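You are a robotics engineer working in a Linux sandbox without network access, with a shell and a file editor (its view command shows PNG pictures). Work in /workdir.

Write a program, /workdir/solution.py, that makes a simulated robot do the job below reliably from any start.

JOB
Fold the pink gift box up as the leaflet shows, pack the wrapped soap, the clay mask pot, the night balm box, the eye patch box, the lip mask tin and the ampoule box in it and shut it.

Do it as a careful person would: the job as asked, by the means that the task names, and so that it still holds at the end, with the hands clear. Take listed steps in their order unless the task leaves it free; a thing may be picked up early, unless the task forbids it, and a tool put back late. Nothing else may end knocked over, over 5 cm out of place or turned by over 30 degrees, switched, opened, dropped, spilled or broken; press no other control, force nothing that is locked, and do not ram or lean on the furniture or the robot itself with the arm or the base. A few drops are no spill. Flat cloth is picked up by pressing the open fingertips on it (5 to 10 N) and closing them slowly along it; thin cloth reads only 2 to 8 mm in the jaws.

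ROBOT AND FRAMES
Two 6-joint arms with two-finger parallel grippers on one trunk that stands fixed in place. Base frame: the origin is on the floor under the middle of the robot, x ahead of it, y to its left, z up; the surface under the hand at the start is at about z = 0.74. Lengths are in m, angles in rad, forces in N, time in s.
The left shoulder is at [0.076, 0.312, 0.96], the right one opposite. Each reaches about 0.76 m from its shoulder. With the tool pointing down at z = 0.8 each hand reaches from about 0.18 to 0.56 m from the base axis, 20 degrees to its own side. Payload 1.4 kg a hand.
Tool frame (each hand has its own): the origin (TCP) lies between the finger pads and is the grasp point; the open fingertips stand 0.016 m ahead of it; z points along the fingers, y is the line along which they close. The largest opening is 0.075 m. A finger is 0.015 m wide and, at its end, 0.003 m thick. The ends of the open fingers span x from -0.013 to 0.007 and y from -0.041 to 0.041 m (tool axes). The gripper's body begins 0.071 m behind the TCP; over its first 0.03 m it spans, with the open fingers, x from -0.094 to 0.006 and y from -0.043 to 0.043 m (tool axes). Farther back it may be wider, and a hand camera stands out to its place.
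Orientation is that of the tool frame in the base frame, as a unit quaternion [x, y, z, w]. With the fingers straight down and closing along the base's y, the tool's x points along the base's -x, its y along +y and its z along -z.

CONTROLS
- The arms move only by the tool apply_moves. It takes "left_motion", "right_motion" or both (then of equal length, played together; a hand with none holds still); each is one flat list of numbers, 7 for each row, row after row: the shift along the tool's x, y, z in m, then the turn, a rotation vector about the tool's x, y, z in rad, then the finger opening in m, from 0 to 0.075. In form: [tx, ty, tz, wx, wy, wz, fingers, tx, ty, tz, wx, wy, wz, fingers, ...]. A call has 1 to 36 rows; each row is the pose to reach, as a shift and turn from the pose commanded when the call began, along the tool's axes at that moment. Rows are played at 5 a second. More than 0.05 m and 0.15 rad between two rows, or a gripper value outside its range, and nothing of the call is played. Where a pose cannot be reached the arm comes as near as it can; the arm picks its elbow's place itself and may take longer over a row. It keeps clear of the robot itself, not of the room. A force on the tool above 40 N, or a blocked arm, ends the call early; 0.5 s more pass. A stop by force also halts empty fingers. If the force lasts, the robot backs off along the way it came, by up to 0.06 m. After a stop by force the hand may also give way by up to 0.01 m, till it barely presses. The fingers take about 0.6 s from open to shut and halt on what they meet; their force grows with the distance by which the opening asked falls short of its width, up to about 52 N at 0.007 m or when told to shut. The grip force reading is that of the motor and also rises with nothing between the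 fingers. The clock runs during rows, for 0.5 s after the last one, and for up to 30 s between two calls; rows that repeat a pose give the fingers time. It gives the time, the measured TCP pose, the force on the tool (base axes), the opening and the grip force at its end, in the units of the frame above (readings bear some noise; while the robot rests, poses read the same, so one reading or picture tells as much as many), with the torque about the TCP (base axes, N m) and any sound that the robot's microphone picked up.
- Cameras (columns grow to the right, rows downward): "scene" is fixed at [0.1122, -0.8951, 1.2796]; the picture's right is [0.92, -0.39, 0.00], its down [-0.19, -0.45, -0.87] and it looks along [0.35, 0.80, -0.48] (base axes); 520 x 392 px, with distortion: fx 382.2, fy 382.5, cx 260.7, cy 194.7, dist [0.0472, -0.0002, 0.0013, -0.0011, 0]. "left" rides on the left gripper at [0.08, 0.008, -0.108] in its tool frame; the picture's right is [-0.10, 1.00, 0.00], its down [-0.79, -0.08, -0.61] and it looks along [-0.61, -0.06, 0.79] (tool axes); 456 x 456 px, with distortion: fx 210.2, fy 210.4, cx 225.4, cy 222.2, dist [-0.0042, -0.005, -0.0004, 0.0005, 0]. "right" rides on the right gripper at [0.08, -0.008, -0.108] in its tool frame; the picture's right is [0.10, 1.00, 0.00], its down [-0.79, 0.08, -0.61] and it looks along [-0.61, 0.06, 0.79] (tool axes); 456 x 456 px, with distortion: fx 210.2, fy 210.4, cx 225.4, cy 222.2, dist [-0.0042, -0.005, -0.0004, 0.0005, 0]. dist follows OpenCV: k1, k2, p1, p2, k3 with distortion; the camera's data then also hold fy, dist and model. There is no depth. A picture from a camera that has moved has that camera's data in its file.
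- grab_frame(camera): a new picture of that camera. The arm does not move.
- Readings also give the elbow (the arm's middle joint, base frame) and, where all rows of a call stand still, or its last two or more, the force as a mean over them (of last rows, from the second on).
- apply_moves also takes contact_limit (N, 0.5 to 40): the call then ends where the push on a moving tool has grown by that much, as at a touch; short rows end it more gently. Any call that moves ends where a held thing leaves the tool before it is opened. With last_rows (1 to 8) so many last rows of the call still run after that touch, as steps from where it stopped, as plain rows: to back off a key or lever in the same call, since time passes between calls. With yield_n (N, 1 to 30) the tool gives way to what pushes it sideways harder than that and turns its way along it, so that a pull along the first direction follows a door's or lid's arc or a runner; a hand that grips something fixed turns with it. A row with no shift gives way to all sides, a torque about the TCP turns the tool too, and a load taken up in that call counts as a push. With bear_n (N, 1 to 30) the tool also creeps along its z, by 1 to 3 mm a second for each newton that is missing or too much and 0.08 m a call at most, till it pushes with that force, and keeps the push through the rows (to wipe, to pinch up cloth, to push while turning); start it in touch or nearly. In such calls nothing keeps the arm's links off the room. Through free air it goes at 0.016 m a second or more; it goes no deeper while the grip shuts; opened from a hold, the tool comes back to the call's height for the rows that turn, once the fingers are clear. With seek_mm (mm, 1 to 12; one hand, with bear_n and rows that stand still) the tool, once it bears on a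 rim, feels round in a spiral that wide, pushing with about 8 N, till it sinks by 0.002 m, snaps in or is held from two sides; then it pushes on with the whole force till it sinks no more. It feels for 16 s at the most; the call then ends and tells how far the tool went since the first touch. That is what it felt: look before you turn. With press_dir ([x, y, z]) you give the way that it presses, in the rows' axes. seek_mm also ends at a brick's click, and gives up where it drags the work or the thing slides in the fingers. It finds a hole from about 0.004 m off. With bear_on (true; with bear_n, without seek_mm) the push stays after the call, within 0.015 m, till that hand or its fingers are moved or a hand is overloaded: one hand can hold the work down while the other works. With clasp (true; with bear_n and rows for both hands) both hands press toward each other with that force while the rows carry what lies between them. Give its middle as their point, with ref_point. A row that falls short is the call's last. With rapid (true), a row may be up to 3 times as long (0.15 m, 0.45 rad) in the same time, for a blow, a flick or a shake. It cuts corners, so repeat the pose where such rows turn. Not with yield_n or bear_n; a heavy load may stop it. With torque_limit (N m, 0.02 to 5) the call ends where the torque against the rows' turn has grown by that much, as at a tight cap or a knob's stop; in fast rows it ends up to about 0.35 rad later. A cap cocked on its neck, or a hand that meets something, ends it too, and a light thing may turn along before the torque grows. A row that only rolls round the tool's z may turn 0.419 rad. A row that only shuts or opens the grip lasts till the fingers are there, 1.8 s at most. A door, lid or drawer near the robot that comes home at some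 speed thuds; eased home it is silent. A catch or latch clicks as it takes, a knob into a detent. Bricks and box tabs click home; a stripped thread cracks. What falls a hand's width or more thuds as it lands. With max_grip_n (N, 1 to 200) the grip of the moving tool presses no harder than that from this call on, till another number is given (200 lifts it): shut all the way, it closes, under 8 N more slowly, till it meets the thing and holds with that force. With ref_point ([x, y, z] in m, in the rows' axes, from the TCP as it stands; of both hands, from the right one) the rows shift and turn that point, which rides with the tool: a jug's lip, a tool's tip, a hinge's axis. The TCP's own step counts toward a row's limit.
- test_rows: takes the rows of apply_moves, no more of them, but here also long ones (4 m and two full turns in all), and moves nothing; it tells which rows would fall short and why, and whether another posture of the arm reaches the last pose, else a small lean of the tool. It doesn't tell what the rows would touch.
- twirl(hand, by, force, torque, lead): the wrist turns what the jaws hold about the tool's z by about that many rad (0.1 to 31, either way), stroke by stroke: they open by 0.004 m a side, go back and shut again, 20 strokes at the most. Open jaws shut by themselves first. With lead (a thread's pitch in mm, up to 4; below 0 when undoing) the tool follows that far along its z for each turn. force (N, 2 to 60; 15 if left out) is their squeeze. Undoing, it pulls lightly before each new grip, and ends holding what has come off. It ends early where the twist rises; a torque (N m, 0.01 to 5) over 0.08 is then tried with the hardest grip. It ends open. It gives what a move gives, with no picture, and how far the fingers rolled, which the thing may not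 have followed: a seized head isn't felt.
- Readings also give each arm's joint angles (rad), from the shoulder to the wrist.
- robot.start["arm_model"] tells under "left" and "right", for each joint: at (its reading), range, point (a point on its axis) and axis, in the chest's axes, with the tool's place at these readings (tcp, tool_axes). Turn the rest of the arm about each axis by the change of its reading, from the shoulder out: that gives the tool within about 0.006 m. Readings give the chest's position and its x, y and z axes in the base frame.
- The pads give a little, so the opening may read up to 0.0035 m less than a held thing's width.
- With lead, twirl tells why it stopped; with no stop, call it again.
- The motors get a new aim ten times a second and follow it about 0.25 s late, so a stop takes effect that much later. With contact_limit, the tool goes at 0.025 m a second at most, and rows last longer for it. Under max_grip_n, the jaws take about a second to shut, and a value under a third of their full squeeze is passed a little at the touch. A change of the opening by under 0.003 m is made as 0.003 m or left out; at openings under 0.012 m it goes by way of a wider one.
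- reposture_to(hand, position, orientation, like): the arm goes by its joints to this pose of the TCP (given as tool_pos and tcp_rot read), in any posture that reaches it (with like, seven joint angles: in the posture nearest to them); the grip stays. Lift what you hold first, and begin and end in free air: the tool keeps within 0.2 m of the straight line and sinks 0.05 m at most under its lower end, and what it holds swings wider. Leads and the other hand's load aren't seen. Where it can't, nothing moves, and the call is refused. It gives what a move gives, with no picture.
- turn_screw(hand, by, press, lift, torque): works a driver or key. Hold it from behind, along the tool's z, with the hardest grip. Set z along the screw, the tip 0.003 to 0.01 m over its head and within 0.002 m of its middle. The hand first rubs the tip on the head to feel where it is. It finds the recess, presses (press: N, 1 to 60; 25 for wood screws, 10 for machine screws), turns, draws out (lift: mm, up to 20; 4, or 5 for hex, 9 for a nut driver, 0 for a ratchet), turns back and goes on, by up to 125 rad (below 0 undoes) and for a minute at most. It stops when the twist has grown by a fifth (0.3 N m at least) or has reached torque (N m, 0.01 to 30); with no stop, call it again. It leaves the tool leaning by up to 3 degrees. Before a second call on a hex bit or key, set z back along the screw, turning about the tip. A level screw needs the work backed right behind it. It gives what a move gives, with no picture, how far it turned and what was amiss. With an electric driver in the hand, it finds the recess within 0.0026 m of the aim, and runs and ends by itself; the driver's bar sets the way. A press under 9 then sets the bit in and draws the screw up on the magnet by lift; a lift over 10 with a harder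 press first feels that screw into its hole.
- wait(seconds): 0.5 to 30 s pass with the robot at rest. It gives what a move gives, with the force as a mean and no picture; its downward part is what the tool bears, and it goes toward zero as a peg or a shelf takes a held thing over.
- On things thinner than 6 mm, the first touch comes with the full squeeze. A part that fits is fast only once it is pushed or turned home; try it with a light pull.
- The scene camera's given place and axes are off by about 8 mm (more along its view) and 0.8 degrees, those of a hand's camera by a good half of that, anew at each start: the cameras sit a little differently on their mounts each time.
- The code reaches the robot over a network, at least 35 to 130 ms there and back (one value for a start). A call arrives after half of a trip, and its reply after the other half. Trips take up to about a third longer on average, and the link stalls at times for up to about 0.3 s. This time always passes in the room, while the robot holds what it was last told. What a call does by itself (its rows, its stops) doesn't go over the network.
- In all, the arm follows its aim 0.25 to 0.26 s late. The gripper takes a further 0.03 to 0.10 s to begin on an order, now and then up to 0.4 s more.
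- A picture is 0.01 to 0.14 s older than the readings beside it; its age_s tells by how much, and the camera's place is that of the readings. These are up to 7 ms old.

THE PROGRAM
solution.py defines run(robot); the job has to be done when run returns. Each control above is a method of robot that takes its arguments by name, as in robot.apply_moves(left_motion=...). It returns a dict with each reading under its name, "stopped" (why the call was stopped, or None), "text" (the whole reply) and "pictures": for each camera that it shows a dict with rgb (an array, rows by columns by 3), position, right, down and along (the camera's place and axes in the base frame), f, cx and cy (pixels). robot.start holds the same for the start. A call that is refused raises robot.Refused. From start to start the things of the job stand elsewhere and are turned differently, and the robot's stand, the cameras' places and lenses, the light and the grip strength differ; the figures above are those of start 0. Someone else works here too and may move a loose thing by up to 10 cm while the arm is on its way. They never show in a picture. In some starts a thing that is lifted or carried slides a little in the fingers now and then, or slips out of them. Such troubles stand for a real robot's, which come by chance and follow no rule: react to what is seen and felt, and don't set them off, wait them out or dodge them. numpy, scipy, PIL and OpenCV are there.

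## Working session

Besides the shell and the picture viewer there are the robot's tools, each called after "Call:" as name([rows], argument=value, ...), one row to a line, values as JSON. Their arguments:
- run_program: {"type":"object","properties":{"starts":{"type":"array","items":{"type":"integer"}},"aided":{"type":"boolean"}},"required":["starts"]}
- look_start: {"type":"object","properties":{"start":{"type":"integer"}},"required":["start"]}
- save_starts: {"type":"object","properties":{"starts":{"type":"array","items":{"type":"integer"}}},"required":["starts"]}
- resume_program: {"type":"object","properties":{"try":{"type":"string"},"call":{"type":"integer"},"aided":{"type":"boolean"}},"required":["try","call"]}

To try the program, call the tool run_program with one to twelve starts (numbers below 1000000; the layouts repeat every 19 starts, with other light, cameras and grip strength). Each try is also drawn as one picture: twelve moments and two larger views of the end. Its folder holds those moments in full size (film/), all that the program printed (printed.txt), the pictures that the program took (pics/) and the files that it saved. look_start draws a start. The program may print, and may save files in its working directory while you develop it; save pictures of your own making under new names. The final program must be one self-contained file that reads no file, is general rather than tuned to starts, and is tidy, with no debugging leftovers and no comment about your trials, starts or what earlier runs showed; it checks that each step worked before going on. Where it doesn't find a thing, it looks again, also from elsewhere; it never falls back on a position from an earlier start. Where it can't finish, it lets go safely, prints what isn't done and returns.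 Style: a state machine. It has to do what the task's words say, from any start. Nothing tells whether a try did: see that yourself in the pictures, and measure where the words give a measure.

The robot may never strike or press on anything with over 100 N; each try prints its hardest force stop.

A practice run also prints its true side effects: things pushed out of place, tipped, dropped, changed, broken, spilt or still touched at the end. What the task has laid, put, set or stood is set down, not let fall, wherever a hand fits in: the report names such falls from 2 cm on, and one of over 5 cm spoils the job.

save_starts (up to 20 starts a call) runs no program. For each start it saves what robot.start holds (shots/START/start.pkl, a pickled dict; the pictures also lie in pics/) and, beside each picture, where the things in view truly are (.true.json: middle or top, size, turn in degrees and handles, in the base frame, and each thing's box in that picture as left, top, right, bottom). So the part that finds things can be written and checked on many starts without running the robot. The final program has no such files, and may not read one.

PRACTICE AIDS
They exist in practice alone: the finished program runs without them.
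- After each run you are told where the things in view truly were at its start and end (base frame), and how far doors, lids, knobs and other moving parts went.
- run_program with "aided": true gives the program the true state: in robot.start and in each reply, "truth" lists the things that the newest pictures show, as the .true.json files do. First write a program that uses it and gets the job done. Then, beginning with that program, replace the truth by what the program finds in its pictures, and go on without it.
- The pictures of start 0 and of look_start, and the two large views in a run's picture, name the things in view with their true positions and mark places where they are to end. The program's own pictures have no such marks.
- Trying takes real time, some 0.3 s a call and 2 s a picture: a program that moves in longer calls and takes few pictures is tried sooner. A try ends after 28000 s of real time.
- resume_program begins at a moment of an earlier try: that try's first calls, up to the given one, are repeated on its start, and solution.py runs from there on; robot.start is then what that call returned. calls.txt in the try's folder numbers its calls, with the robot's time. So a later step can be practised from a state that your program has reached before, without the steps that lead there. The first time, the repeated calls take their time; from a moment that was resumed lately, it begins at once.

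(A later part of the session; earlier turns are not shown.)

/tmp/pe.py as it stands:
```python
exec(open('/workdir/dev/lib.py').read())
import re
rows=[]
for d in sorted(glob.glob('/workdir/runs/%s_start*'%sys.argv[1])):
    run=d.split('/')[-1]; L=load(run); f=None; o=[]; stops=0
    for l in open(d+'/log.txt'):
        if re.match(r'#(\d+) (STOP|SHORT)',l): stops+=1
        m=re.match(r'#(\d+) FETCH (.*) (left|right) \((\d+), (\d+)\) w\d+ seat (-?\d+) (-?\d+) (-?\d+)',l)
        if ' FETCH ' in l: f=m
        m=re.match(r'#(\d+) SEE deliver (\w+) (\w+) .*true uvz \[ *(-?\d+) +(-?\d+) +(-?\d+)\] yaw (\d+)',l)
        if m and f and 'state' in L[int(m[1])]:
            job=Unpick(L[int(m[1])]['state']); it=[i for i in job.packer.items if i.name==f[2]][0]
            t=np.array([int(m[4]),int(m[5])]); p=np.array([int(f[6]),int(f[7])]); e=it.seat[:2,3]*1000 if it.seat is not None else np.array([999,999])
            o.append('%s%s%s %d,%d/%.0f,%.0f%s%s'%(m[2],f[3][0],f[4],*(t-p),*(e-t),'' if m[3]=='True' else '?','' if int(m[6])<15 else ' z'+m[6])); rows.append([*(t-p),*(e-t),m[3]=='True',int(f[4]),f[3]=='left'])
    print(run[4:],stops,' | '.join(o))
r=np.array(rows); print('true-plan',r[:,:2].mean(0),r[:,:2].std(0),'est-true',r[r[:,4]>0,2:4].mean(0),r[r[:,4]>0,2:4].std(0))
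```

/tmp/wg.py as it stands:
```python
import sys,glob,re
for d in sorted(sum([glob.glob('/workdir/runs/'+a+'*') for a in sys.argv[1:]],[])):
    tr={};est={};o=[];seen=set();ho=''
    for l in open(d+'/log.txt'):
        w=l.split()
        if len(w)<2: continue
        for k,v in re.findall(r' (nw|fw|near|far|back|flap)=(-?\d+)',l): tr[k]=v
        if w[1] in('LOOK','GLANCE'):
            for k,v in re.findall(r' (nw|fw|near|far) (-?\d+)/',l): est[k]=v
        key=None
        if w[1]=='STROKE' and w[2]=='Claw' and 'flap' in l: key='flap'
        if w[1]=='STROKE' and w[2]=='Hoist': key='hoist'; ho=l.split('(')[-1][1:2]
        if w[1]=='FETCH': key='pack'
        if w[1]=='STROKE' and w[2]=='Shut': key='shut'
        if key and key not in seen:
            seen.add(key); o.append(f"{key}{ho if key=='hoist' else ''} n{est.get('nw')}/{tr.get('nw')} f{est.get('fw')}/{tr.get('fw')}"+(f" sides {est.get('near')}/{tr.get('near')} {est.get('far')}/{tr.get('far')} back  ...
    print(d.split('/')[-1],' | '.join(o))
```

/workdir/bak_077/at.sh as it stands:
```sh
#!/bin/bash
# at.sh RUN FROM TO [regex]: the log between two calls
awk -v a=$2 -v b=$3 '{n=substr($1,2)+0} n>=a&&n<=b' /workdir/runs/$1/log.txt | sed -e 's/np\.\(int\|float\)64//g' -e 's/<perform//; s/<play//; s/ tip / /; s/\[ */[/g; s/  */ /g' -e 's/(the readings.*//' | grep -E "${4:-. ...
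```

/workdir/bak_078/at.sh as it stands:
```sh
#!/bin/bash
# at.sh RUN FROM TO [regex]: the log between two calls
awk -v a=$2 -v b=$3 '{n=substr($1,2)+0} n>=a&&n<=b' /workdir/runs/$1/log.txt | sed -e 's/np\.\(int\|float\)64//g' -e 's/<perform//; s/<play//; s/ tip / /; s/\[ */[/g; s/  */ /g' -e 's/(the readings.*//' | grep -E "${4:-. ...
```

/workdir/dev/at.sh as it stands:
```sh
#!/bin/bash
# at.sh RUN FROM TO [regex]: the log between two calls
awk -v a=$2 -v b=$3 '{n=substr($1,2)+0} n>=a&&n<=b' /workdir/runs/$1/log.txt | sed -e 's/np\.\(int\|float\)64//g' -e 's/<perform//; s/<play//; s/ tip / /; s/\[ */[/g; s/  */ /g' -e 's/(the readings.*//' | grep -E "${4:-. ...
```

```bash
cd /workdir; grep -E "PRINT|STOP|CRASH|END|NOROOM" runs/080_*/log.txt | grep -v "left the tool" | sed 's/runs.080_start//; s/.log.txt//' | cut -c1-170; python3 /tmp/wg.py 080; dev/seq.sh 080 | cut -c1-600
```

```text
39:#1087 PRINT The box is packed and shut.
44:#980 PRINT The box is packed and shut.
49:#861 PRINT The box is packed and shut.
53:#1175 PRINT The box is packed and shut.
54:#949 PRINT The box is packed and shut.
55:#642 PRINT fold the lid's wings and flap: the right hand was stopped: out of reach
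55:#658 PRINT fold the lid's wings and flap: the right hand was stopped: out of reach
55:#878 PRINT pack the goods: the eye patch box isn't in sight
55:#911 PRINT pack the goods: the eye patch box isn't in sight
55:#1148 PRINT shut the lid: list index out of range
55:#1148 CRASH Traceback (most recent call last):
55:#1172 PRINT shut the lid: the box isn't seen as expected
55:#1236 PRINT shut the lid: the box isn't seen as expected
55:#1258 PRINT shut the lid: the box isn't seen as expected
55:#1281 PRINT shut the lid: the box isn't seen as expected
55:#1297 PRINT shut the lid: the box isn't seen as expected
55:#1301 END Enough('troubles')
56:#398 STOP stopped in row 6 (right hand): the force on the tool passed its limit at 40 N (the readings are from after the
56:#398 PRINT fold the front wall over: the right hand was stopped: stopped in row 6 (right hand): the force on the tool passed its limit at 40 N (the readings are from a
56:#501 NOROOM 1s
56:#501 PRINT fold the front wall over: there is no room for the next stroke
56:#1053 PRINT The box is packed and shut.
57:#947 PRINT The box is packed and shut.
58:#492 PRINT fold the front wall over: the left hand was stopped: out of reach
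58:#974 PRINT The box is packed and shut.
59:#99 NOROOM 115s
59:#99 PRINT raise the sides: there is no room for the next stroke
59:#785 PRINT fold the lid's wings and flap: the right hand was stopped: out of reach
59:#943 PRINT pack the goods: the eye patch box isn't in sight
59:#978 PRINT pack the goods: the eye patch box isn't in sight
59:#1009 PRINT pack the goods: the eye patch box isn't in sight
59:#1220 PRINT The box is packed and shut.
61:#460 STOP stopped in row 3 (left hand): the force on the tool passed its limit at 48 N (the readings are from after the 
61:#460 PRINT fold the front wall over: the left hand was stopped: stopped in row 3 (left hand): the force on the tool passed its limit at 48 N (the readings are from aft
61:#461 STOP stopped in row 3 (left hand): the force on the tool passed its limit at 46 N (the readings are from after the 
61:#1097 PRINT The box is packed and shut.
65:#473 PRINT fold the front wall over: the left hand was stopped: out of reach
65:#1027 PRINT The box is packed and shut.
080_start39 flap n99/96 f98/95 | hoistf n99/96 f96/95 | pack n99/96 f97/95 | shut n98/97 f98/95 sides 94/91 91/89 back 27
080_start44 flap n99/97 f97/95 | hoistn n99/97 f95/94 | pack n96/93 f97/94 | shut n100/97 f97/95 sides 92/89 93/92 back 22
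080_start49 flap n97/94 f98/95 | hoistf n96/94 f96/95 | pack n95/94 f96/95 | shut n95/94 f97/95 sides 91/89 94/92 back 24
080_start53 flap n97/94 f99/96 | hoistn n96/94 f98/95 | pack n95/94 f97/95 | shut n96/95 f98/96 sides 94/92 94/92 back 23
080_start54 flap n102/99 f97/94 | hoistf n100/99 f96/94 | pack n99/99 f95/94 | shut n101/99 f96/94 sides 92/89 94/91 back 26
080_start55 flap n101/97 f98/96 | hoistn n103/97 f99/96 | pack n89/86 f96/96 | shut n99/98 f96/96 sides 93/92 91/89 back 22
080_start56 flap n101/98 f98/95 | hoistf n101/98 f96/95 | pack n101/98 f97/95 | shut n102/98 f97/95 sides 92/89 93/91 back 18
080_start57 flap n98/95 f97/94 | hoistn n98/95 f96/94 | pack n97/95 f93/94 | shut n96/95 f97/94 sides 93/91 93/91 back 21
080_start58 flap n97/94 f102/98 | hoistn n96/94 f100/98 | pack n95/92 f101/98 | shut n95/94 f101/98 sides 93/91 94/92 back 24
080_start59 flap n97/94 f96/94 | hoistn n97/94 f95/94 | pack n96/94 f97/94 | shut n96/94 f98/94 sides 92/90 93/91 back 21
080_start61 flap n102/99 f101/97 | hoistf n97/99 f100/97 | pack n99/99 f98/96 | shut n101/99 f97/97 sides 92/90 93/92 back 18
080_start65 flap n96/94 f97/94 | hoistf n97/94 f96/94 | pack n94/94 f95/94 | shut n97/94 f97/94 sides 92/90 91/89 back 21
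080_start39 |#0 t=0 |#10 t=10 > Cla:near=16 Sco:near=90 > Cla:far=12 > Sco:far=88 |#142 t=212 For:nfe=79 > For:ffe=76 > For:nbe=79 Squ:nbe=95 > For:fbe=79 Squ:fbe=93 |#326 t=548 Cla:inne=17 Sco:inne=90 >*2 Lif:fron=30,70 > Tuc:fron ~click=90,88,91! |#510 t=818 > Cla:nw=0 Cla:nw=20 > Pin:nw=64 Cla:nw=77 > Cla:nw=78 > Cla:nw=87 Cla:nw=97 Cla:fw=28 > Pin:fw=71 Cla:fw=80 Cla:fw=95 Cla:flap=0 Cla:flap=3 Cla:flap=28 Pin:flap=53 |#817 t=1286 Hoi:back=28,-4 |#843 t=1331 |#1019 t=1625 Tap:fw=95 Tap:nw=97 Shu:back=89,94! <#1087 #1087 PRINT The box is packed and shut.>
080_start44 |#0 t=0 |#10 t=8 > Cla:near=18 Sco:near=89 > Cla:far=13 > Sco:far=86 |#142 t=218 > For:nfe=80 > For:ffe=79 For:nbe=79 Squ:nbe=93 > For:fbe=81 Squ:fbe=94 |#320 t=568 Cla:inne=23 Sco:inne=90 > Lif:fron=29,65 > Tuc:fron ~click=90,92,88 |#488 t=825 > Cla:nw=24 > Pin:nw=70 Cla:nw=87 Cla:nw=97 > Cla:fw=2 Cla:fw=22 Pin:fw=70 Cla:fw=95 Cla:flap=26 Pin:flap=54 |#698 t=1136 > Hoi:back=22,-1 |#734 t=1203 <#801 the right hand was stopped: stopped in row> >*2 |#914 t=1519 Tap:fw=95 Tap:nw=97 Shu:back=88,94! <#980 #980 PRINT The box is packed and shut.>
080_start49 |#0 t=0 |#10 t=8 Cla:near=22 Sco:near=88 Cla:far=18 > Sco:far=86 |#114 t=177 > For:nfe=78 > For:ffe=80 For:nbe=79 Squ:nbe=94 For:fbe=80 Squ:fbe=94 |#284 t=507 Cla:inne=19 Sco:inne=90 > Lif:fron=27,68 > Tuc:fron ~click=90,88,91 |#455 t=774 Cla:nw=24 > Pin:nw=69 Cla:nw=94 > Cla:fw=21 Pin:fw=70 Cla:fw=95 Cla:flap=27 Pin:flap=53 |#616 t=1008 > Hoi:back=25,0 |#655 t=1076 >*2 |#799 t=1297 Tap:fw=95 Tap:nw=94 Shu:back=90,93! <#861 #861 PRINT The box is packed and shut.>
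080_start53 |#0 t=0 |#10 t=12 > Cla:near=14 Sco:near=92 > Cla:far=8 Cla:far=24 > Sco:far=87 |#168 t=251 > For:nfe=79 For:ffe=80 For:nbe=79 Squ:nbe=94 > For:fbe=80 Squ:fbe=94 |#343 t=588 Cla:inne=16 Sco:inne=90 > Lif:fron=27,68 > Tuc:fron ~click=90,88,92 |#493 t=832 > Cla:nw=7 Cla:nw=25 > Pin:nw=64 Cla:nw=68 Cla:nw=82 Cla:nw=94 Cla:fw=10 > Cla:fw=27 Pin:fw=71 Cla:nw=94 Cla:fw=72 Cla:fw=81 Cla:fw=96 > Cla:flap=0*2 Cla:flap=6 Cla:flap=33 Pin:flap=53 |#851 t=1346 Hoi:back=24,-1! |#877 t=1394 > |#1100 t=1778 > Tap:fw=96 Tap:nw=95 Shu:back=88,94! <#1175 #1175 PRINT The box is packed and shut.>
080_start54 |#0 t=0 |#10 t=10 > Cla:near=23 Sco:near=89 Cla:far=19 Sco:far=88 |#122 t=175 > For:nfe=78 > For:ffe=78 For:nbe=79 Squ:nbe=93 > For:fbe=80 Squ:fbe=94 |#309 t=527 Cla:inne=22 Sco:inne=90 > Lif:fron=26,69 > Tuc:fron ~click=90,89,90 |#488 t=796 Cla:nw=20 Cla:nw=30 > Pin:nw=70 Cla:nw=94 > Cla:fw=30 Cla:nw=99 Pin:fw=70 Cla:fw=94 Cla:flap=0 Cla:flap=29 Pin:flap=53 |#704 t=1083 > Hoi:back=26,0 |#742 t=1150 |#887 t=1382 Tap:fw=94 Tap:nw=99 Shu:back=88,94! <#949 #949 PRINT The box is packed and shut.>
080_start55 |#0 t=0 |#10 t=11 Cla:near=15 Sco:near=89! > Cla:far=14 Sco:far=87 |#118 t=169 For:nfe=78 > For:ffe=79 For:nbe=79 Squ:nbe=93 > For:fbe=80 Squ:fbe=94 |#290 t=491 Cla:inne=18 Sco:inne=90 > Lif:fron=27,66 > Tuc:fron ~click=90,88,91 |#456 t=740 Cla:nw=5 Cla:nw=10 Cla:nw=25 Pin:nw=64 Cla:nw=67 Cla:nw=78 > Cla:nw=90 Cla:nw=98 Cla:fw=21! > Pin:fw <#642 the right hand was stopped: out of reach>=21 Pin:fw <#658 the right hand was stopped: out of reach>=21 > Pin:fw=71 Cla:fw=83 Cla:fw=96 Cla:flap=26 Pin:flap=53 |#769 t=1178 > Hoi:back=13,-2 Hoi:back=23,-1 |#837 t=1290 <#878 the eye patch box
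080_start56 |#0 t=0 |#10 t=10 > Cla:near=21 > Sco:near=88 Cla:far=16 > Sco:far=88 |#154 t=220 > For:nfe=79 > For:ffe=81 For:nbe=78 Squ:nbe=93 > For:fbe=80 Squ:fbe=93 |#343 t=575 Cla:inne=0*2 Cla:inne <#398 the right hand was stopped: stopped in row>=0 > Cla:inne=16 Sco:inne=89 > Lif:fron=28,67! #501 NOROOM 1s <#501 there is no room for the next stroke> Tuc:fron ~click=90,88,91 |#584 t=905 Cla:nw=6 Cla:nw=28 > Pin:nw=70 Cla:nw=91 > Cla:fw=11 > Cla:nw=98 Cla:fw=34 Pin:fw=70 Cla:fw=95 Cla:flap=30 Pin:flap=54 |#815 t=1232 > Hoi:back=24,-1 |#851 t=1298 |#991 t=1530 Tap:fw=95 Tap:nw=98 Shu:back=89,9
080_start57 |#0 t=0 |#10 t=9 Cla:near=22 Sco:near=87 > Cla:far=17 Sco:far=88 |#115 t=155 > For:nfe=79! > For:ffe=80 For:nbe=78 Squ:nbe=93 > For:fbe=79 Squ:fbe=93 |#299 t=494 Cla:inne=24 Sco:inne=90 > Lif:fron=29,64 > Tuc:fron ~click=90,89,91 |#469 t=743 Cla:nw=27 Pin:nw=64 Cla:nw=68 Cla:nw=74 > Cla:nw=82 Cla:nw=95 > Cla:fw=0 Cla:fw=21 > Pin:fw=71 Cla:fw=94 Cla:flap=28 Pin:flap=53 |#708 t=1083 Hoi:back=21,-3 |#735 t=1127 > |#881 t=1360 Tap:fw=94 Tap:nw=95 Shu:back=88,94! <#947 #947 PRINT The box is packed and shut.>
080_start58 |#0 t=0 |#10 t=9 > Cla:near=18 Sco:near=93 > Cla:far=11 Cla:far=26 Sco:far=89 |#152 t=209 > For:nfe=79 > For:ffe=80 For:nbe=79 Squ:nbe=93 > For:fbe=80 Squ:fbe=94 |#338 t=557 Cla:inne=23 Sco:inne=90 > Lif:fron=26,68 > Tuc:fron ~click <#492 the left hand was stopped: out of reach>=90,88,92 |#510 t=806 >*2 Cla:nw=28 Pin:nw=69 Cla:nw=94 > Cla:fw=20 Pin:fw=70 Cla:fw=90 Cla:fw=98 Cla:flap=27 Pin:flap=53 |#701 t=1079 > Hoi:back=25,0 |#737 t=1142 > |#897 t=1396 Tap:fw=98 Tap:nw=94 > Shu:back=88,95! <#974 #974 PRINT The box is packed and shut.>
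080_start59 |#0 t=0 |#10 t=10 >*5 #99 NOROOM 115s <#99 there is no room for the next stroke> >*2 Cla:near=25 Sco:near=92 > Cla:far=12 Sco:far=88 |#245 t=327 For:nfe=78 > For:ffe=83 > For:nbe=78 Squ:nbe=93 For:fbe=80 Squ:fbe=94 |#417 t=644 > Cla:inne=0*2 Cla:inne=8 Cla:inne=28 Sco:inne=90 Lif:fron=30,62 > Tuc:fron ~click=90,88,91 |#646 t=956 Cla:nw=8 Cla:nw=33 > Pin:nw=69 Cla:nw=70 Cla:nw=94 Cla:fw=28 > Pin:fw <#785 the right hand was stopped: out of reach>=71 Cla:fw=94 Cla:flap=8 Cla:flap=34 Pin:flap=52 |#868 t=1263 Hoi:back=28,-6 |#894 t=1306 <#943 the eye patch box isn't in sight> <#978 the 
080_start61 |#0 t=0 |#10 t=10 > Cla:near=18 Sco:near=89 > Cla:far=6 Cla:far=25 > Sco:far=89 |#157 t=219 > For:nfe=78 For:ffe=80 For:nbe=79 Squ:nbe=92 > For:fbe=80 Squ:fbe=94 |#339 t=556 Cla:inne=17 Sco:inne=89 > Lif:fron=28,66 > Tuc:fron <#460 the left hand was stopped: stopped in row >=50,21,85 > Tuc:fron ~click=90,88,92 |#576 t=921 Cla:nw=23 Cla:nw=34 > Pin:nw=68 Cla:nw=94 > Cla:fw=27 > Cla:nw=99 Pin:fw=70 Cla:fw=88 Cla:fw=97 Cla:flap=27 Pin:flap=53 |#809 t=1243 > Hoi:back=23,3 |#846 t=1311 > |#1023 t=1591 Tap:fw=97 Tap:nw=99 > Shu:back=88,94! <#1097 #1097 PRINT The box is packed and shut.>
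080_start65 |#0 t=0 |#10 t=12 >*2 Cla:near=15 Sco:near=90 > Cla:far=12 Sco:far=86 |#149 t=221 For:nfe=79 For:ffe=80 For:nbe=79 Squ:nbe=94 For:fbe=79 Squ:fbe=93 |#302 t=503 Cla:inne=23 Sco:inne=91 > Lif:fron=28,64 > Tuc:fron <#473 the left hand was stopped: out of reach>=44,37,76 > Tuc:fron ~click=90,88,91 |#563 t=890 > Cla:nw=20 > Pin:nw=70 Cla:nw=94 Cla:fw=31 Pin:fw=70 Cla:fw=94 > Cla:flap=32 Pin:flap=54 |#734 t=1140 > Hoi:back=28,0 |#770 t=1203 >*2 |#946 t=1479 Tap:fw=94! Tap:nw=94! > Shu:back=88,94! <#1027 #1027 PRINT The box is packed and shut.>
```

```bash
cd /workdir; grep -A22 "CRASH" runs/080_start55/log.txt | cut -c1-160 | head -24; W=175 dev/at.sh 080_start55 1095 1175 "TURN|STROKE|SLIDE|LOOK|GLANCE|PRINT|play|haul|pin" | sed -e 's/ \(front\|top\|inner\|n.e\|f.e\)[= ][0-9/?]*//g'
```

```text
#1148 CRASH Traceback (most recent call last):
  File "solution.py", line 2770, in take_turn
    if getattr(self, state)():
       ~~~~~~~~~~~~~~~~~~~~^^
  File "solution.py", line 2860, in shut
    return self.need(tap_wing(self.rig, name))
                     ~~~~~~~~^^^^^^^^^^^^^^^^
  File "solution.py", line 2235, in tap_wing
    return perform(rig, lambda box, *kind: Tap(box, name, *kind),
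                   {(aside, pitch): 0.02 * abs(aside) + 0.1 * abs(pitch)
                    for aside in (0, 45, -45, 90, -90) for pitch in (0, 15, -15, -30)
                    if not touches(Tap(rig.model, name, aside, pitch).poses(), 0.0,
                                   rig.model.rims(name, "lid"), 0.003)}, arms=[rig.right])
  File "solution.py", line 2940, in _perform
    t=time.time(); ok=_perform0(rig,told,kinds,*a,**k)
                      ~~~~~~~~~^^^^^^^^^^^^^^^^^^^^^^^
  File "solution.py", line 1628, in perform
    groups, stroke = [group for group in (pins, aids) if group is not None], strokes[ways[0].kind]
                                                                                     ~~~~^^^
IndexError: list index out of range

#1149   let_go<take_turn l tip [262 379 199] err [0 0 0] w 75.0 g 0 F [ 0 -1 -1] [426 -7 0 y-13 t0] near=92 front=90 top=88 back=55 lid=49 flap=69 nw=98 fw=95
#1150   let_go<take_turn r tip [404 -95 133] err [0 0 0] w 75.0 g 0 F [-4 -1 -2] [426 -7 0 y-13 t0] near=92 front=90 top=88 back=55 lid=49 flap=69 nw=98 fw=95
#1097 LOOK good True 0.77 at 0.423 -0.026 -15 err [3.1 0.2 -0.3] near 93/92? far 91/89 back 22/22 flap 48/48 nw 90/86 fw 97/96
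#1097 STROKE Tap ['near wing'] (-45, 0)
#1100 GLANCE good True 0.73 at 0.422 -0.022 -15 err [2.2 4.2 -0.4] near 94/92 far 91/89? back 21/22 flap 48/48 nw 88/86 fw 97/96
#1100 STROKE Tap ['near wing'] (-45, 0)
#1101 play r [249 -201 89] err [-1 0 0] w 0.0 g 43 F [0 -1 2] [420 -24 0 y-15 t0] near=92 back=22 lid=-1 flap=48 nw=86 fw=96
#1102 play r [249 -201 88] err [0 1 -1] w 0.0 g 43 F [2 2 -1] [422 -24 0 y-13 t0] near=92 back=22 lid=-1 flap=48 nw=98 fw=96
#1103 play r [257 -194 162] err [7 7 -1] w 0.0 g 42 F [0 0 -2] [422 -24 0 y-13 t0] near=92 back=22 lid=-1 flap=48 nw=98 fw=96
#1103 TURN shut 2 t=1782
#1106 LOOK good True 0.74 at 0.424 -0.025 -14 err [2.7 1.1 -1.1] near 93/92 far 91/89? back 23/22 lid -3/-1 flap 49/48 nw 99/98 fw 96/96 
#1106 STROKE Shut ['back', 'lid'] (1, 0)
#1111 GLANCE good True 0.66 at 0.424 -0.025 -14 err [2.6 0.7 -0.9] near 93/92? far 91/89 back 24/22 lid -4/-1 flap 49/48 nw 99/98 fw 96/9
#1111 STROKE Shut ['back', 'lid'] (1, 0)
#1113 play l [449 65 32] err [1 1 1] w 0.0 g 39 F [-2 0 2] [422 -24 0 y-13 t0] far=89 lid=-1 flap=48
#1115 play l [445 53 30] err [0 1 -1] w 0.0 g 39 F [0 0 0] [422 -24 0 y-13 t0] near=92 far=89 flap=48
#1116 play r [360 -288 45] err [-1 -2 0] w 0.0 g 43 F [0 0 3] [422 -24 0 y-13 t0] lid=-1 flap=48 nw=98 fw=96
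#1117 play r [403 -118 74] err [-6 -26 18] w 75.0 g 0 F [0 0 3] [422 -24 0 y-13 t0] back=90 lid=17
#1118 play r [406 -93 57] err [-3 -2 1] w 75.0 g 0 F [-4 -2 3] [424 -19 0 y-13 t0] back=90 lid=48
#1119 play r [413 -75 65] err [0 -1 2] w 58.2 g 0 F [-7 -2 3] [424 -19 0 y-13 t0] back=90 lid=55
#1120 play l [447 59 154] err [1 -2 -4] w 0.0 g 39 F [0 0 -4] [424 -19 0 y-13 t0] back=90 lid=55 flap=48 nw=98 fw=96
#1122 GLANCE good True 0.68 at 0.424 -0.020 -14 err [0.3 1. -1. ] near 94/92? far 91/89? back 90/90 lid 56/55 flap 49/48 nw 99/98 fw 96/96
#1123 play r [412 -70 61] err [-1 -1 1] w 58.2 g 0 F [-4 -2 4] [424 -18 0 y-13 t0] back=90 lid=61 flap=48 nw=98 fw=96
#1125 GLANCE good True 0.73 at 0.424 -0.019 -14 err [0.2 1.2 -1.1] near 94/92? far 91/89? back 90/90 lid 62/61 flap 49/48 nw 99/98 fw 96/9
#1143 TURN shut 3 t=1840
#1148 LOOK good True 0.86 at 0.428 -0.005 -14 err [2.3 3.8 -0.8] near 97/92 far 91/89? back 56/55 lid 47/49 flap 68/69 nw 99/98 fw 96/95 nf
#1148 PRINT shut the lid: list index out of range
#1152 TURN shut 4 t=1856
#1157 LOOK BAD False 0.41 at 0.428 -0.005 -14 err [2.3 3.8 -0.8] near 97/92 far 91/89? back 56/28 lid 47/41 flap 68/70 nw 99/97 fw 96/95? n
#1157 LOOK BAD False 0.40 at 0.428 -0.005 -14 err [2.3 3.8 -0.8] near 97/92 far 91/89? back 56/28 lid 47/41 flap 68/70 nw 99/97 fw 96/95? n
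#1162 LOOK BAD False 0.24 at 0.428 -0.005 -14 err [2.3 3.8 -0.8] near 97/92 far 91/89? back 56/28 lid 47/41 flap 68/69 nw 99/97 fw 96/95? n
#1162 LOOK BAD False 0.25 at 0.428 -0.005 -14 err [2.3 3.8 -0.8] near 97/92 far 91/89? back 56/28 lid 47/41 flap 68/69 nw 99/97 fw 96/95? n
#1167 LOOK BAD False 0.36 at 0.426 -0.008 82 err [-2.2 -0.6 95. ] near 97/92 far 91/89? back 56/28? lid 47/41 flap 68/69 nw 99/97 fw 96/95? 
#1167 LOOK BAD False 0.39 at 0.426 -0.008 82 err [-2.2 -0.6 95. ] near 97/92 far 91/89? back 56/28? lid 47/41 flap 68/69 nw 99/97 fw 96/95? 
#1172 LOOK BAD False 0.44 at 0.456 -0.011 -107 err [31.6 -4.9 -94.2] near 97/92 far 91/89? back 56/28? lid 47/41 flap 68/69 nw 99/97 fw 96/9
#1172 LOOK BAD False 0.29 at 0.456 -0.011 -107 err [31.6 -4.9 -94.2] near 97/92 far 91/89? back 56/28? lid 47/41 flap 68/69 nw 99/97 fw 96/9
#1172 PRINT shut the lid: the box isn't seen as expected
```

View /workdir/runs/080_start55/film.png

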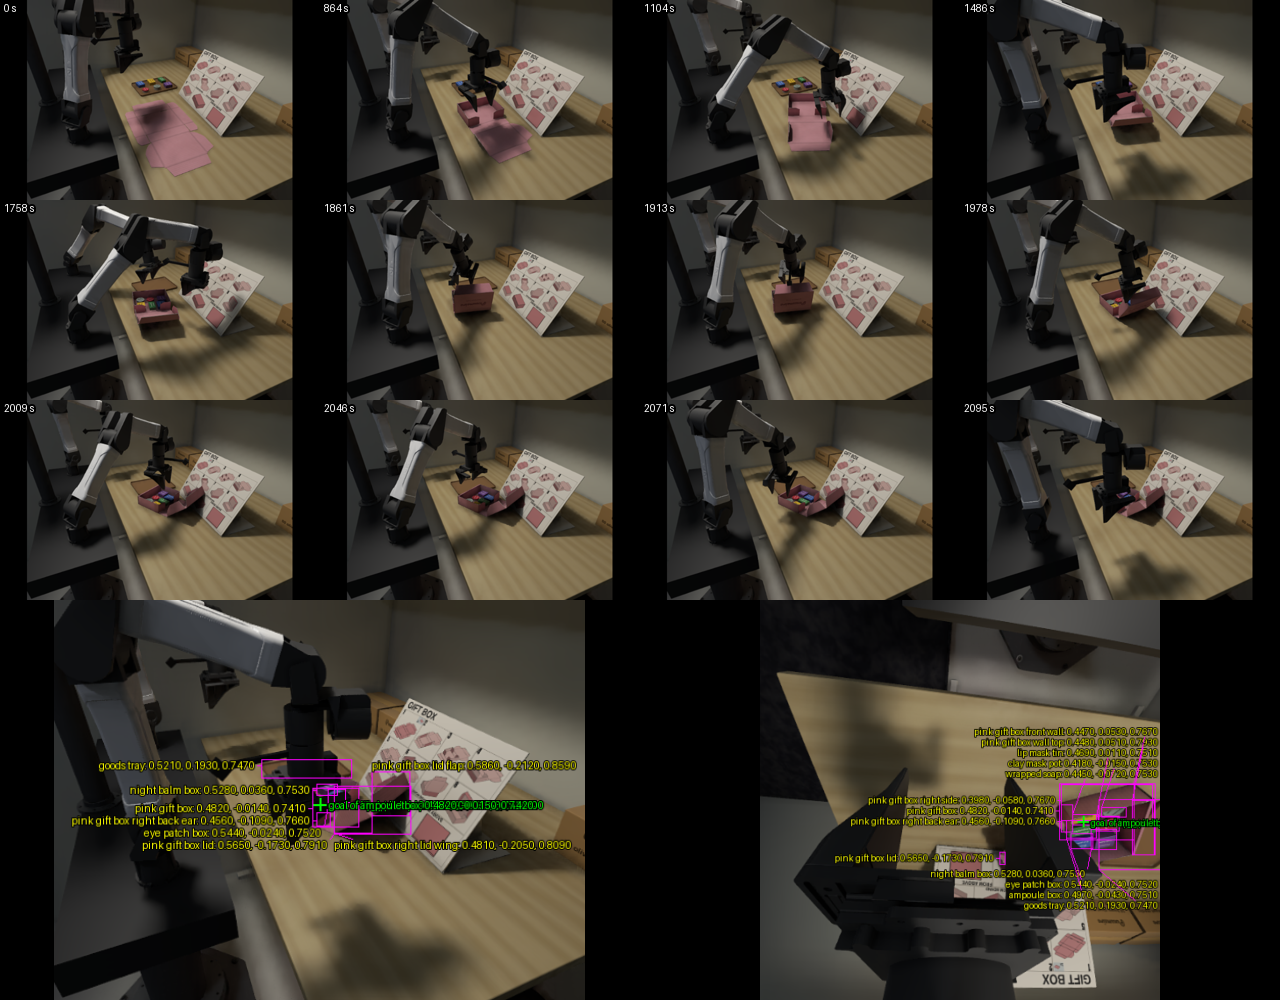

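```bash
cd /workdir; W=175 dev/at.sh 080_start55 1125 1157 | sed -e 's/ \(front\|top\|inner\|n.e\|f.e\|near\|far\|nw\|fw\)[= ][0-9/?]*//g'; python3 dev/shut.py 080; grep -E "SEE deliver" runs/080_start55/log.txt | sed 's/|.*||//'
```

```text
#1125 GLANCE good True 0.73 at 0.424 -0.019 -14 err [0.2 1.2 -1.1] back 90/90 lid 62/61 flap 49/48
#1126 close l [442 63 125] err [-3 0 -3] w 0.0 g 40 F [8 -3 0] [424 -18 0 y-13 t0] back=90 lid=61 flap=48
#1127 settle<close l [449 61 130] err [3 -2 2] w 0.0 g 39 F [-9 2 0] [424 -18 0 y-13 t0] back=90 lid=61 flap=48
#1128 settle<close l [444 63 126] err [-2 0 -2] w 0.0 g 40 F [8 -4 0] [424 -18 0 y-13 t0] back=90 lid=61 flap=48
#1129 close l [436 39 92] err [-2 5 1] w 0.0 g 39 F [-6 5 1] [424 -18 0 y-13 t0] back=90 lid=62 flap=101
#1130 settle<close l [439 36 90] err [0 1 -1] w 0.0 g 39 F [-7 4 1] [424 -18 0 y-13 t0] back=90 lid=62 flap=108
#1131 close r [412 -69 58] err [-1 -1 4] w 58.7 g 3 F [-2 -5 9] [424 -18 0 y-13 t0] back=90 lid=64 flap=109
#1132 close l [440 37 78] err [1 2 -1] w 0.0 g 39 F [1 2 3] [424 -18 0 y-13 t0] back=89 lid=69 flap=111
#1133 close r [411 -69 53] err [-1 -1 5] w 58.7 g 3 F [-2 -5 10] [424 -18 0 y-13 t0] back=90 lid=68 flap=114
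#1134 close l [440 38 67] err [1 2 -1] w 0.0 g 39 F [0 2 2] [424 -18 0 y-13 t0] back=90 lid=73 flap=116
#1135 settle<close l [440 37 65] err [1 1 -2] w 0.0 g 39 F [4 2 1] [424 -18 0 y-13 t0] back=90 lid=73 flap=116
#1136 settle<close l [440 36 65] err [1 0 -2] w 0.0 g 39 F [4 1 0] [424 -18 0 y-13 t0] back=90 lid=73 flap=118
#1137 close r [411 -69 49] err [-2 -1 5] w 58.7 g 4 F [-2 -6 10] [424 -18 0 y-13 t0] back=90 lid=73 flap=119
#1138 close l [440 39 60] err [0 -1 1] w 0.0 g 39 F [0 1 2] [424 -18 0 y-13 t0] back=90 lid=75 flap=116
#1139 close r [411 -67 45] err [-2 1 7] w 58.9 g 3 F [-1 -6 12] [424 -17 0 y-13 t0] back=90 lid=77 flap=120
#1140 close l [456 95 96] err [1 -5 -4] w 0.0 g 39 F [1 -1 -3] [425 -14 0 y-13 t0] back=90 lid=78 flap=98
#1141 close r [412 -63 43] err [-1 5 10] w 58.9 g 5 F [-2 -5 12] [425 -11 0 y-13 t0] back=90 lid=78 flap=98
#1142 close r [412 -63 42] err [0 5 13] w 59.1 g 5 F [-2 -6 16] [425 -10 0 y-13 t0] back=90 lid=78 flap=98
#1143 close r [414 -71 98] err [2 2 -1] w 70.2 g 0 F [1 1 -3] [426 -7 0 y-13 t0] back=78 lid=51 flap=69
#1143 TURN shut 3 t=1840
#1144 rise<fly l [455 95 97] err [0 -5 -3] w 0.0 g 39 F [-1 0 -2] [426 -7 0 y-13 t0] back=77 lid=51 flap=69
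#1145 travel<fly l [262 378 199] err [2 -2 -1] w 75.0 g 0 F [4 1 1] [426 -7 0 y-13 t0] back=77 lid=51 flap=69
#1146 travel<fly r [404 -94 132] err [0 1 -2] w 75.0 g 0 F [0 0 -2] [426 -7 0 y-13 t0] back=55 lid=49 flap=69
#1148 LOOK good True 0.86 at 0.428 -0.005 -14 err [2.3 3.8 -0.8] back 56/55 lid 47/49 flap 68/69 nf
#1148 PRINT shut the lid: list index out of range
#1148 CRASH Traceback (most recent call last):
#1149 let_go<take_turn l [262 379 199] err [0 0 0] w 75.0 g 0 F [0 -1 -1] [426 -7 0 y-13 t0] back=55 lid=49 flap=69
#1150 let_go<take_turn r [404 -95 133] err [0 0 0] w 75.0 g 0 F [-4 -1 -2] [426 -7 0 y-13 t0] back=55 lid=49 flap=69
#1151 travel<fly l [261 379 199] err [1 -1 -1] w 75.0 g 0 F [-2 -2 -2] [426 -7 0 y-13 t0] back=55 lid=49 flap=69
#1152 travel<fly r [262 -380 200] err [2 1 0] w 75.0 g 0 F [3 -1 1] [426 -7 0 y-13 t0] back=50 lid=46 flap=69
#1152 TURN shut 4 t=1856
#1153 rise<fly r [266 -381 228] err [6 -1 -2] w 75.0 g 0 F [0 1 -1] [426 -7 0 y-13 t0] back=50 lid=46 flap=69
#1154 travel<fly r [391 -43 230] err [-2 -3 0] w 75.0 g 0 F [-4 -5 -2] [426 -7 0 y-13 t0] back=50 lid=46 flap=69
#1155 fly<reach r [388 -45 133] err [-5 -5 0] w 75.0 g 0 F [0 0 2] [426 -7 0 y-13 t0] back=26 lid=41 flap=72
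#1157 LOOK BAD False 0.41 at 0.428 -0.005 -14 err [2.3 3.8 -0.8] back 56/28 lid 47/41 flap 68/70 n
#1157 LOOK BAD False 0.40 at 0.428 -0.005 -14 err [2.3 3.8 -0.8] back 56/28 lid 47/41 flap 68/70 n
start39 #1019(-45,0) G[-3.2 l-7/-4 f48/45]
start39 #1029(-45,0) G[0.1 l-7/-4 f47/45]
start39 #1038(1,0) G[-1.5 l-5/-4 f47/45] G[-1.6 l56/54 f48/46] G[-1.7 l60/59 f48/46] 8:90,59,46 8:87,64,99 8:86,76,103 7:87,79,110 7:87,82,106 8:88,86,92
start39 <#1087 PRINT The box is packed and shut.>
start44 #914(45,0) G[-2.3 l-4/-1 f51/54]
start44 #926(-90,0) G[-4. l f55/54]
start44 #935(1,0) G[-1.9 l f55/54] G[-4.5 l59/59 f55/54] 2:90,59,54 2:88,64,106 2:90,63,117 2:90,68,119 3:90,72,116 3:90,77,98
start44 <#980 PRINT The box is packed and shut.>
start49 #799(-45,0) G[3.6 l f48/45]
start49 #811(-90,0) G[3.6 l f46/45]
start49 #820(1,0) G[1.6 l f47/45] G[3.3 l58/58 f46/46] 2:90,58,46 2:85,66,98 2:87,67,110 2:90,69,117 2:90,73,115 3:90,79,98
start49 <#861 PRINT The box is packed and shut.>
start53 #1111(0,15) G[-1.6 l-3/-1 f44/42]
start53 #1121(-90,0) G[-0. l f43/42]
start53 #1130(1,-15) G[-2.7 l f43/42] G[1.1 l64/62 f43/45] G[0.7 l64/62 f44/45] 6:90,62,45 6:90,63,101 6:90,67,111 7:90,72,113 7:90,76,113 9:90,81,97
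start53 <#1175 PRINT The box is packed and shut.>
start54 #887(45,0) G[6.5 l f46/44]
start54 #897(-90,0) G[7. l f45/44]
start54 #906(1,-15) G[4.5 l f45/44] G[4.8 l61/60 f45/45] 4:90,60,45 4:88,63,104 4:90,65,114 5:90,71,119 6:90,75,117 7:90,80,97
start54 <#949 PRINT The box is packed and shut.>
start55 #1087(-45,0) G[0.4 l f47/48]
start55 #1097(-45,0) G[4.2 l f48/48]
start55 #1106(1,0) G[0.7 l-4/-1 f49/48] G[1. l56/55 f49/48] G[1.2 l62/61 f49/48] 6:90,61,48 6:90,62,101 6:89,69,111 6:90,73,116 6:90,75,116 10:90,78,98
start55 <list index out of range>
start55 <the box isn't seen as expected>
start55 #1215(90,-15) G[2.6 l61/40 f100/69]
start55 <the box isn't seen as expected>
start55 <the box isn't seen as expected>
start55 <the box isn't seen as expected>
start55 <the box isn't seen as expected>
start56 #991(0,0) G[1.8 l-6/-1? f47/44?]
start56 #1003(-90,0) G[-1.5 l-6/-2 f46/44]
start56 #1012(1,0) G[3.7 l-5/-2 f45/44] G[0.4 l61/61 f45/46] 5:90,60,46 5:86,68,96 5:86,72,112 5:86,76,114 5:88,80,112 6:89,85,93
start56 <#1053 PRINT The box is packed and shut.>
start57 #881(0,15) G[4.3 l-4/-3? f53/53?]
start57 #893(45,0) G[0.2 l-4/-3 f54/53]
start57 #903(1,-15) G[2.1 l-4/-3 f53/53] G[0.8 l60/61 f53/53] 1:90,61,53 1:88,66,108 1:87,68,115 1:89,71,119 1:90,74,115 2:90,80,97
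start57 <#947 PRINT The box is packed and shut.>
start58 #897(0,15) G[-1. l f52/53]
start58 #907(45,0) G[-2.5 l f54/53]
start58 #926(1,0) G[0.2 l f53/53] G[-2.7 l58/57 f53/53] 10:90,57,53 10:87,62,102 10:86,71,108 10:87,73,113 10:87,78,108 10:87,82,94
start58 <#974 PRINT The box is packed and shut.>
start59 #1152(0,0) G[5.4 l-7/-6? f43/43?]
start59 #1164(-45,0) G[7. l-10/-7 f43/43]
start59 #1173(1,0) G[5.2 l-10/-7 f42/43] G[4.8 l60/60 f43/45] 4:90,60,45 4:90,60,104 5:90,67,117 6:90,71,121 7:90,74,122 9:90,81,97
start59 <#1220 PRINT The box is packed and shut.>
start61 #1023(0,0) G[3.3 l f48/48?]
start61 #1035(-90,0) G[4.9 l f49/48]
start61 #1053(1,0) G[2.7 l f50/48] G[3.4 l60/59 f50/48] 6:90,59,48 6:86,66,97 6:90,66,111 7:90,70,115 7:90,74,111 8:90,78,98
start61 <#1097 PRINT The box is packed and shut.>
start65 #946(0,0) G[1.7 l f45/46]
start65 #958(0,0) G[1.4 l f48/46]
start65 #978(1,0) G[6.1 l f47/46] G[2.5 l56/55 f47/47] G[4.2 l61/60 f47/47] 10:90,60,47 10:90,61,94 10:86,74,102 10:87,78,105 10:87,82,98 11:88,86,92
start65 <#1027 PRINT The box is packed and shut.>
#959 SEE deliver lip True  lip true uvz [ 5 32 11] yaw 24 tilt 0
#973 SEE deliver eye True  eye true uvz [-192  152   10] yaw 74 tilt 0
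#992 SEE deliver eye True  eye true uvz [ 56 -31  12] yaw 90 tilt 0
#1011 SEE deliver cla True  cla true uvz [-52  30  13] yaw 135 tilt 0
#1028 SEE deliver wra True  wra true uvz [-54 -32  13] yaw 89 tilt 0
#1058 SEE deliver nig False  nig true uvz [67 30 13] yaw 89 tilt 0
#1075 SEE deliver amp True  amp true uvz [  4 -28  11] yaw 90 tilt 0
```

```bash
cd /workdir; W=200 dev/at.sh 080_start55 837 1060 "SEE|FETCH|PRINT|GLANCE" | sed -e 's/ \(front\|top\|inner\|n.e\|f.e\|near\|far\|nw\|fw\|back\|lid\|flap\)[= ][-0-9/?]*//g' | cut -c1-150; python3 /tmp/pe.py 080 | tail -14
```

```text
#841 SEE search lip False | || lip true uvz [-71 188 13] yaw 97 tilt 0
#843 SEE search lip False | || lip true uvz [-71 188 13] yaw 97 tilt 0
#846 SEE search lip False | || lip true uvz [-71 188 13] yaw 97 tilt 0
#848 SEE search lip False | || lip true uvz [-71 188 13] yaw 97 tilt 0
#850 SEE search lip False | || lip true uvz [-71 188 13] yaw 97 tilt 0
#852 SEE search lip True | lip 84,-277 || lip true uvz [-71 188 13] yaw 97 tilt 0
#857 SEE search eye False | || eye true uvz [-97 274 14] yaw 110 tilt 0
#859 SEE search eye False | || eye true uvz [-97 274 14] yaw 110 tilt 0
#862 SEE search eye False | || eye true uvz [-97 274 14] yaw 110 tilt 0
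#864 SEE search eye False | || eye true uvz [-97 274 14] yaw 110 tilt 0
#866 SEE search eye False | || eye true uvz [-97 274 14] yaw 110 tilt 0
#868 SEE search eye False | || eye true uvz [-97 274 14] yaw 110 tilt 0
#870 SEE search eye False | || eye true uvz [-97 274 14] yaw 110 tilt 0
#872 SEE search eye False | || eye true uvz [-97 274 14] yaw 110 tilt 0
#874 SEE search eye False | || eye true uvz [-97 274 14] yaw 110 tilt 0
#876 SEE search eye False | lip 85,-278? || eye true uvz [-97 274 14] yaw 110 tilt 0
#878 SEE search eye False | || eye true uvz [-97 274 14] yaw 110 tilt 0
#878 PRINT pack the goods: the eye patch box isn't in sight
#889 SEE search eye False | || eye true uvz [-97 274 14] yaw 110 tilt 0
#891 SEE search eye False | || eye true uvz [-97 274 14] yaw 110 tilt 0
#893 SEE search eye False | || eye true uvz [-97 274 14] yaw 110 tilt 0
#896 SEE search eye False | lip 1,1 | cla 1,-1 | nig 4,-1,3 || eye true uvz [-97 274 14] yaw 110 tilt 0
#898 SEE search eye False | || eye true uvz [-97 274 14] yaw 110 tilt 0
#900 SEE search eye False | || eye true uvz [-97 274 14] yaw 110 tilt 0
#902 SEE search eye False | || eye true uvz [-97 274 14] yaw 110 tilt 0
#904 SEE search eye False | || eye true uvz [-97 274 14] yaw 110 tilt 0
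#906 SEE search eye False | lip 2,3 | cla 1,2 || eye true uvz [-97 274 14] yaw 110 tilt 0
#908 SEE search eye False | lip 82,-274 || eye true uvz [-97 274 14] yaw 110 tilt 0
#911 SEE search eye False | || eye true uvz [-97 274 14] yaw 110 tilt 0
#911 PRINT pack the goods: the eye patch box isn't in sight
#922 SEE search eye True | eye -1,-1,1 | cla -4,-3 | wra -1,-5,0 | nig -4,-4,-0 | amp -4,-4,3 || eye true uvz [-97 274 14] yaw 110 tilt 0
#922 FETCH lip mask tin right (20, 0) w42 seat 0 30 0 1.0
#924 SEE take lip False | || lip true uvz [-71 188 13] yaw 97 tilt 0
#927 SEE take lip False | || lip true uvz [-71 188 13] yaw 97 tilt 0
#934 SEE search lip False | || lip true uvz [-71 188 13] yaw 97 tilt 0
#936 SEE search lip False | || lip true uvz [-71 188 13] yaw 97 tilt 0
#938 SEE search lip False | cla 0,3 | wra 2,3,-1 | nig 0,3,-0 | amp 0,2,-1 || lip true uvz [-71 188 13] yaw 97 tilt 0
#940 SEE search lip False | cla -2,0 | wra 1,2,-1 | nig -2,0,-1 || lip true uvz [-71 188 13] yaw 97 tilt 0
#942 SEE search lip True | lip -3,-1 | eye 0,-1,-0 | cla -3,-2 || lip true uvz [-71 188 13] yaw 97 tilt 0
#942 FETCH lip mask tin left (20, 0) w42 seat 0 30 0 3.2
#944 SEE take lip True | lip -3,-1 | eye -1,2,-0 | cla -5,-5 | wra 1,-6,2 | nig -3,-3,-1 || lip true uvz [-71 188 13] yaw 97 tilt 0
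#947 SEE take lip True | lip -3,-1 | eye -2,3,-2 | cla -6,-1 | nig -5,-3,5 || lip true uvz [-71 188 13] yaw 97 tilt 0
#953 GLANCE good True 0.62 at 0.475 -0.071 -14 err [0.6 -0.5 -0.7] fb
#959 SEE deliver lip True | lip 0,-2 | cla 5,1 || lip true uvz [5 32 11] yaw 24 tilt 0
#959 FETCH eye patch box left (0, 0) w44 spot 0.32 0.12 0.0
#961 SEE take eye True | eye 1,1,-0 | wra -1,-1,-1 | nig -5,-1,-0 | amp -2,-2,-1 || eye true uvz [-97 274 14] yaw 110 tilt 0
#964 SEE take eye True | eye 0,0,1 | wra -1,-2,0 || eye true uvz [-97 274 14] yaw 110 tilt 0
#973 SEE deliver eye True | eye 1,0,1 || eye true uvz [-192 152 10] yaw 74 tilt 0
#973 FETCH eye patch box right (10, 0) w44 seat 54 -32 0 4.0
#977 SEE take eye True | eye 4,5,-2 || eye true uvz [-192 152 10] yaw 74 tilt 0
#980 SEE take eye True | eye 4,4,-1 || eye true uvz [-192 152 10] yaw 74 tilt 0
#986 GLANCE good True 0.74 at 0.477 -0.068 -14 err [2.8 2.5 -0.6] fbe
#992 SEE deliver eye True | eye 3,2,-1 || eye true uvz [56 -31 12] yaw 90 tilt 0
#992 FETCH clay mask pot left (10, 0) w46 seat -56 30 0 1.9
#994 SEE take cla True | cla -1,2 | wra 1,1,-1 | amp 0,0,-1 || cla true uvz [5 211 15] yaw 118 tilt 0
#997 SEE take cla True | cla -2,1 | wra 1,-0,-1 | amp -1,-2,-1 || cla true uvz [5 211 15] yaw 118 tilt 0
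#1005 GLANCE good True 0.61 at 0.477 -0.071 -14 err [1.9 0.1 -0.7] fb
#1011 SEE deliver cla True | lip -0,-2 | cla 1,-1 || cla true uvz [-52 30 13] yaw 135 tilt 0
#1011 FETCH wrapped soap left (20, 0) w42 seat -56 -32 0 5.0
#1013 SEE take wra True | wra -2,2,0 | nig -5,-0,-0 | amp -3,0,-1 || wra true uvz [-21 297 15] yaw 101 tilt 0
#1016 SEE take wra True | wra -2,2,2 | amp -5,-1,1 || wra true uvz [-21 297 15] yaw 101 tilt 0
#1022 GLANCE good True 0.66 at 0.478 -0.073 -14 err [2.2 -1.6 -0.9] f
#1028 SEE deliver wra True | lip 4,-3 | eye 4,-7,3 | cla 3,-2 | wra 2,-5,-2 || wra true uvz [-54 -32 13] yaw 89 tilt 0
#1038 FETCH night balm box left (20, 0) w46 seat 58 30 0 2.0
#1040 SEE take nig True | nig -1,0,0 | amp 0,0,-2 || nig true uvz [157 168 15] yaw 87 tilt 0
#1044 SEE take nig True | nig 2,2,0 | amp 4,4,-1 || nig true uvz [157 168 15] yaw 87 tilt 0
#1052 GLANCE good True 0.65 at 0.454 -0.028 -0 err [3.4 1.7 -0.5] fbe
#1058 SEE deliver nig False | lip -1,-1 | eye 0,-2,0 || nig true uvz [67 30 13] yaw 89 tilt 0
#1058 FETCH ampoule box left (20, 90) w60 seat 0 -30 0 5.3
#1060 SEE take amp True | amp -1,1,-1 || amp true uvz [151 258 13] yaw 96 tilt 0
start39 3 lipl20 1,-1/3,-3 | eyer0 2,6/-0,1 | clal10 4,4/-0,-4 | wral10 2,2/1,-8 | nigr10 1,3/2,-1 | ampr0 1,4/1,-3
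start44 2 lipr0 0,4/-1,-1 | eyer0 1,0/2,1 | clal0 0,1/1,-0 | wral20 1,2/1,-7 | nigl20 1,0/1,-2 | ampl10 1,5/0,-9
start49 1 lipl20 3,1/-2,-3 | eyel20 0,2/3,-6 | clal0 2,-1/-2,-1 | wral10 1,-1/-0,-2 | nigl30 3,1/-4,-0 | ampl20 5,1/1,-1
start53 0 lipl20 2,2/-2,-2 | eyer10 1,1/3,4 | clal20 4,2/2,1 | wrar0 3,6/0,5 | nigl0 2,0/-4,-0 | ampr0 2,0/-1,-2
start54 0 lipl0 0,0/1,-2 | eyer0 1,-5/0,2 | clal20 3,1/-0,-2 | wral20 3,2/-0,-5 | nigl30 3,1/-1,-1 | ampr0 0,-3/-0,1
start55 3 lipl20 5,2/-0,-2 | eyer10 2,1/2,-0 | clal10 4,0/-0,-2 | wral20 2,0/2,-5 | nigl20 9,0/-9,0? | ampl20 4,2/1,-4
start56 1 lipl0 0,2/-1,-1 | eyer0 1,-3/1,0 | clar20 13,-9/-8,6 | wral10 2,7/-5,-7 z25 | nigl30 5,-1/-3,-0 | ampl20 -1,1/2,-4
start57 0 lipl0 3,4/-2,-3 | eyel20 -1,4/6,-6 | clal0 3,1/-5,-3 | wral10 2,0/-2,-10 | nigl0 2,1/-4,-1 | ampl20 0,4/1,-4
start58 4 lipl0 5,4/-2,-2 | eyel20 0,4/3,-6 | clal20 3,1/-1,2 | wral20 2,-3/-5,-4 | nigl0 5,-1/-7,3 | ampr0 3,1/-4,-2
start59 2 lipl0 1,2/2,-2 | eyel0 -1,2/1,-2 | clal0 1,1/-1,-3 | wral10 1,-3/1,1 | nigl20 3,1/0,-2 | ampl20 4,2/2,-3
start61 4 lipl0 3,2/-3,-2 | eyer0 1,-1/-1,0 | clal0 3,2/2,-5 | wral10 3,2/0,-7 | nigl20 3,-2/2,-2 | ampl20 -2,2/1,-2
start65 2 lipl0 0,0/1,-2 | eyel0 2,5/1,2 | clal20 7,3/-4,1 | wral0 2,2/-1,-2 | nigl0 1,5/-0,-9 | ampl0 2,2/-2,-1
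true-plan [2.222 1.236] [2.256 2.558] est-true [-0.418 -1.998] [2.512 3.058]
```

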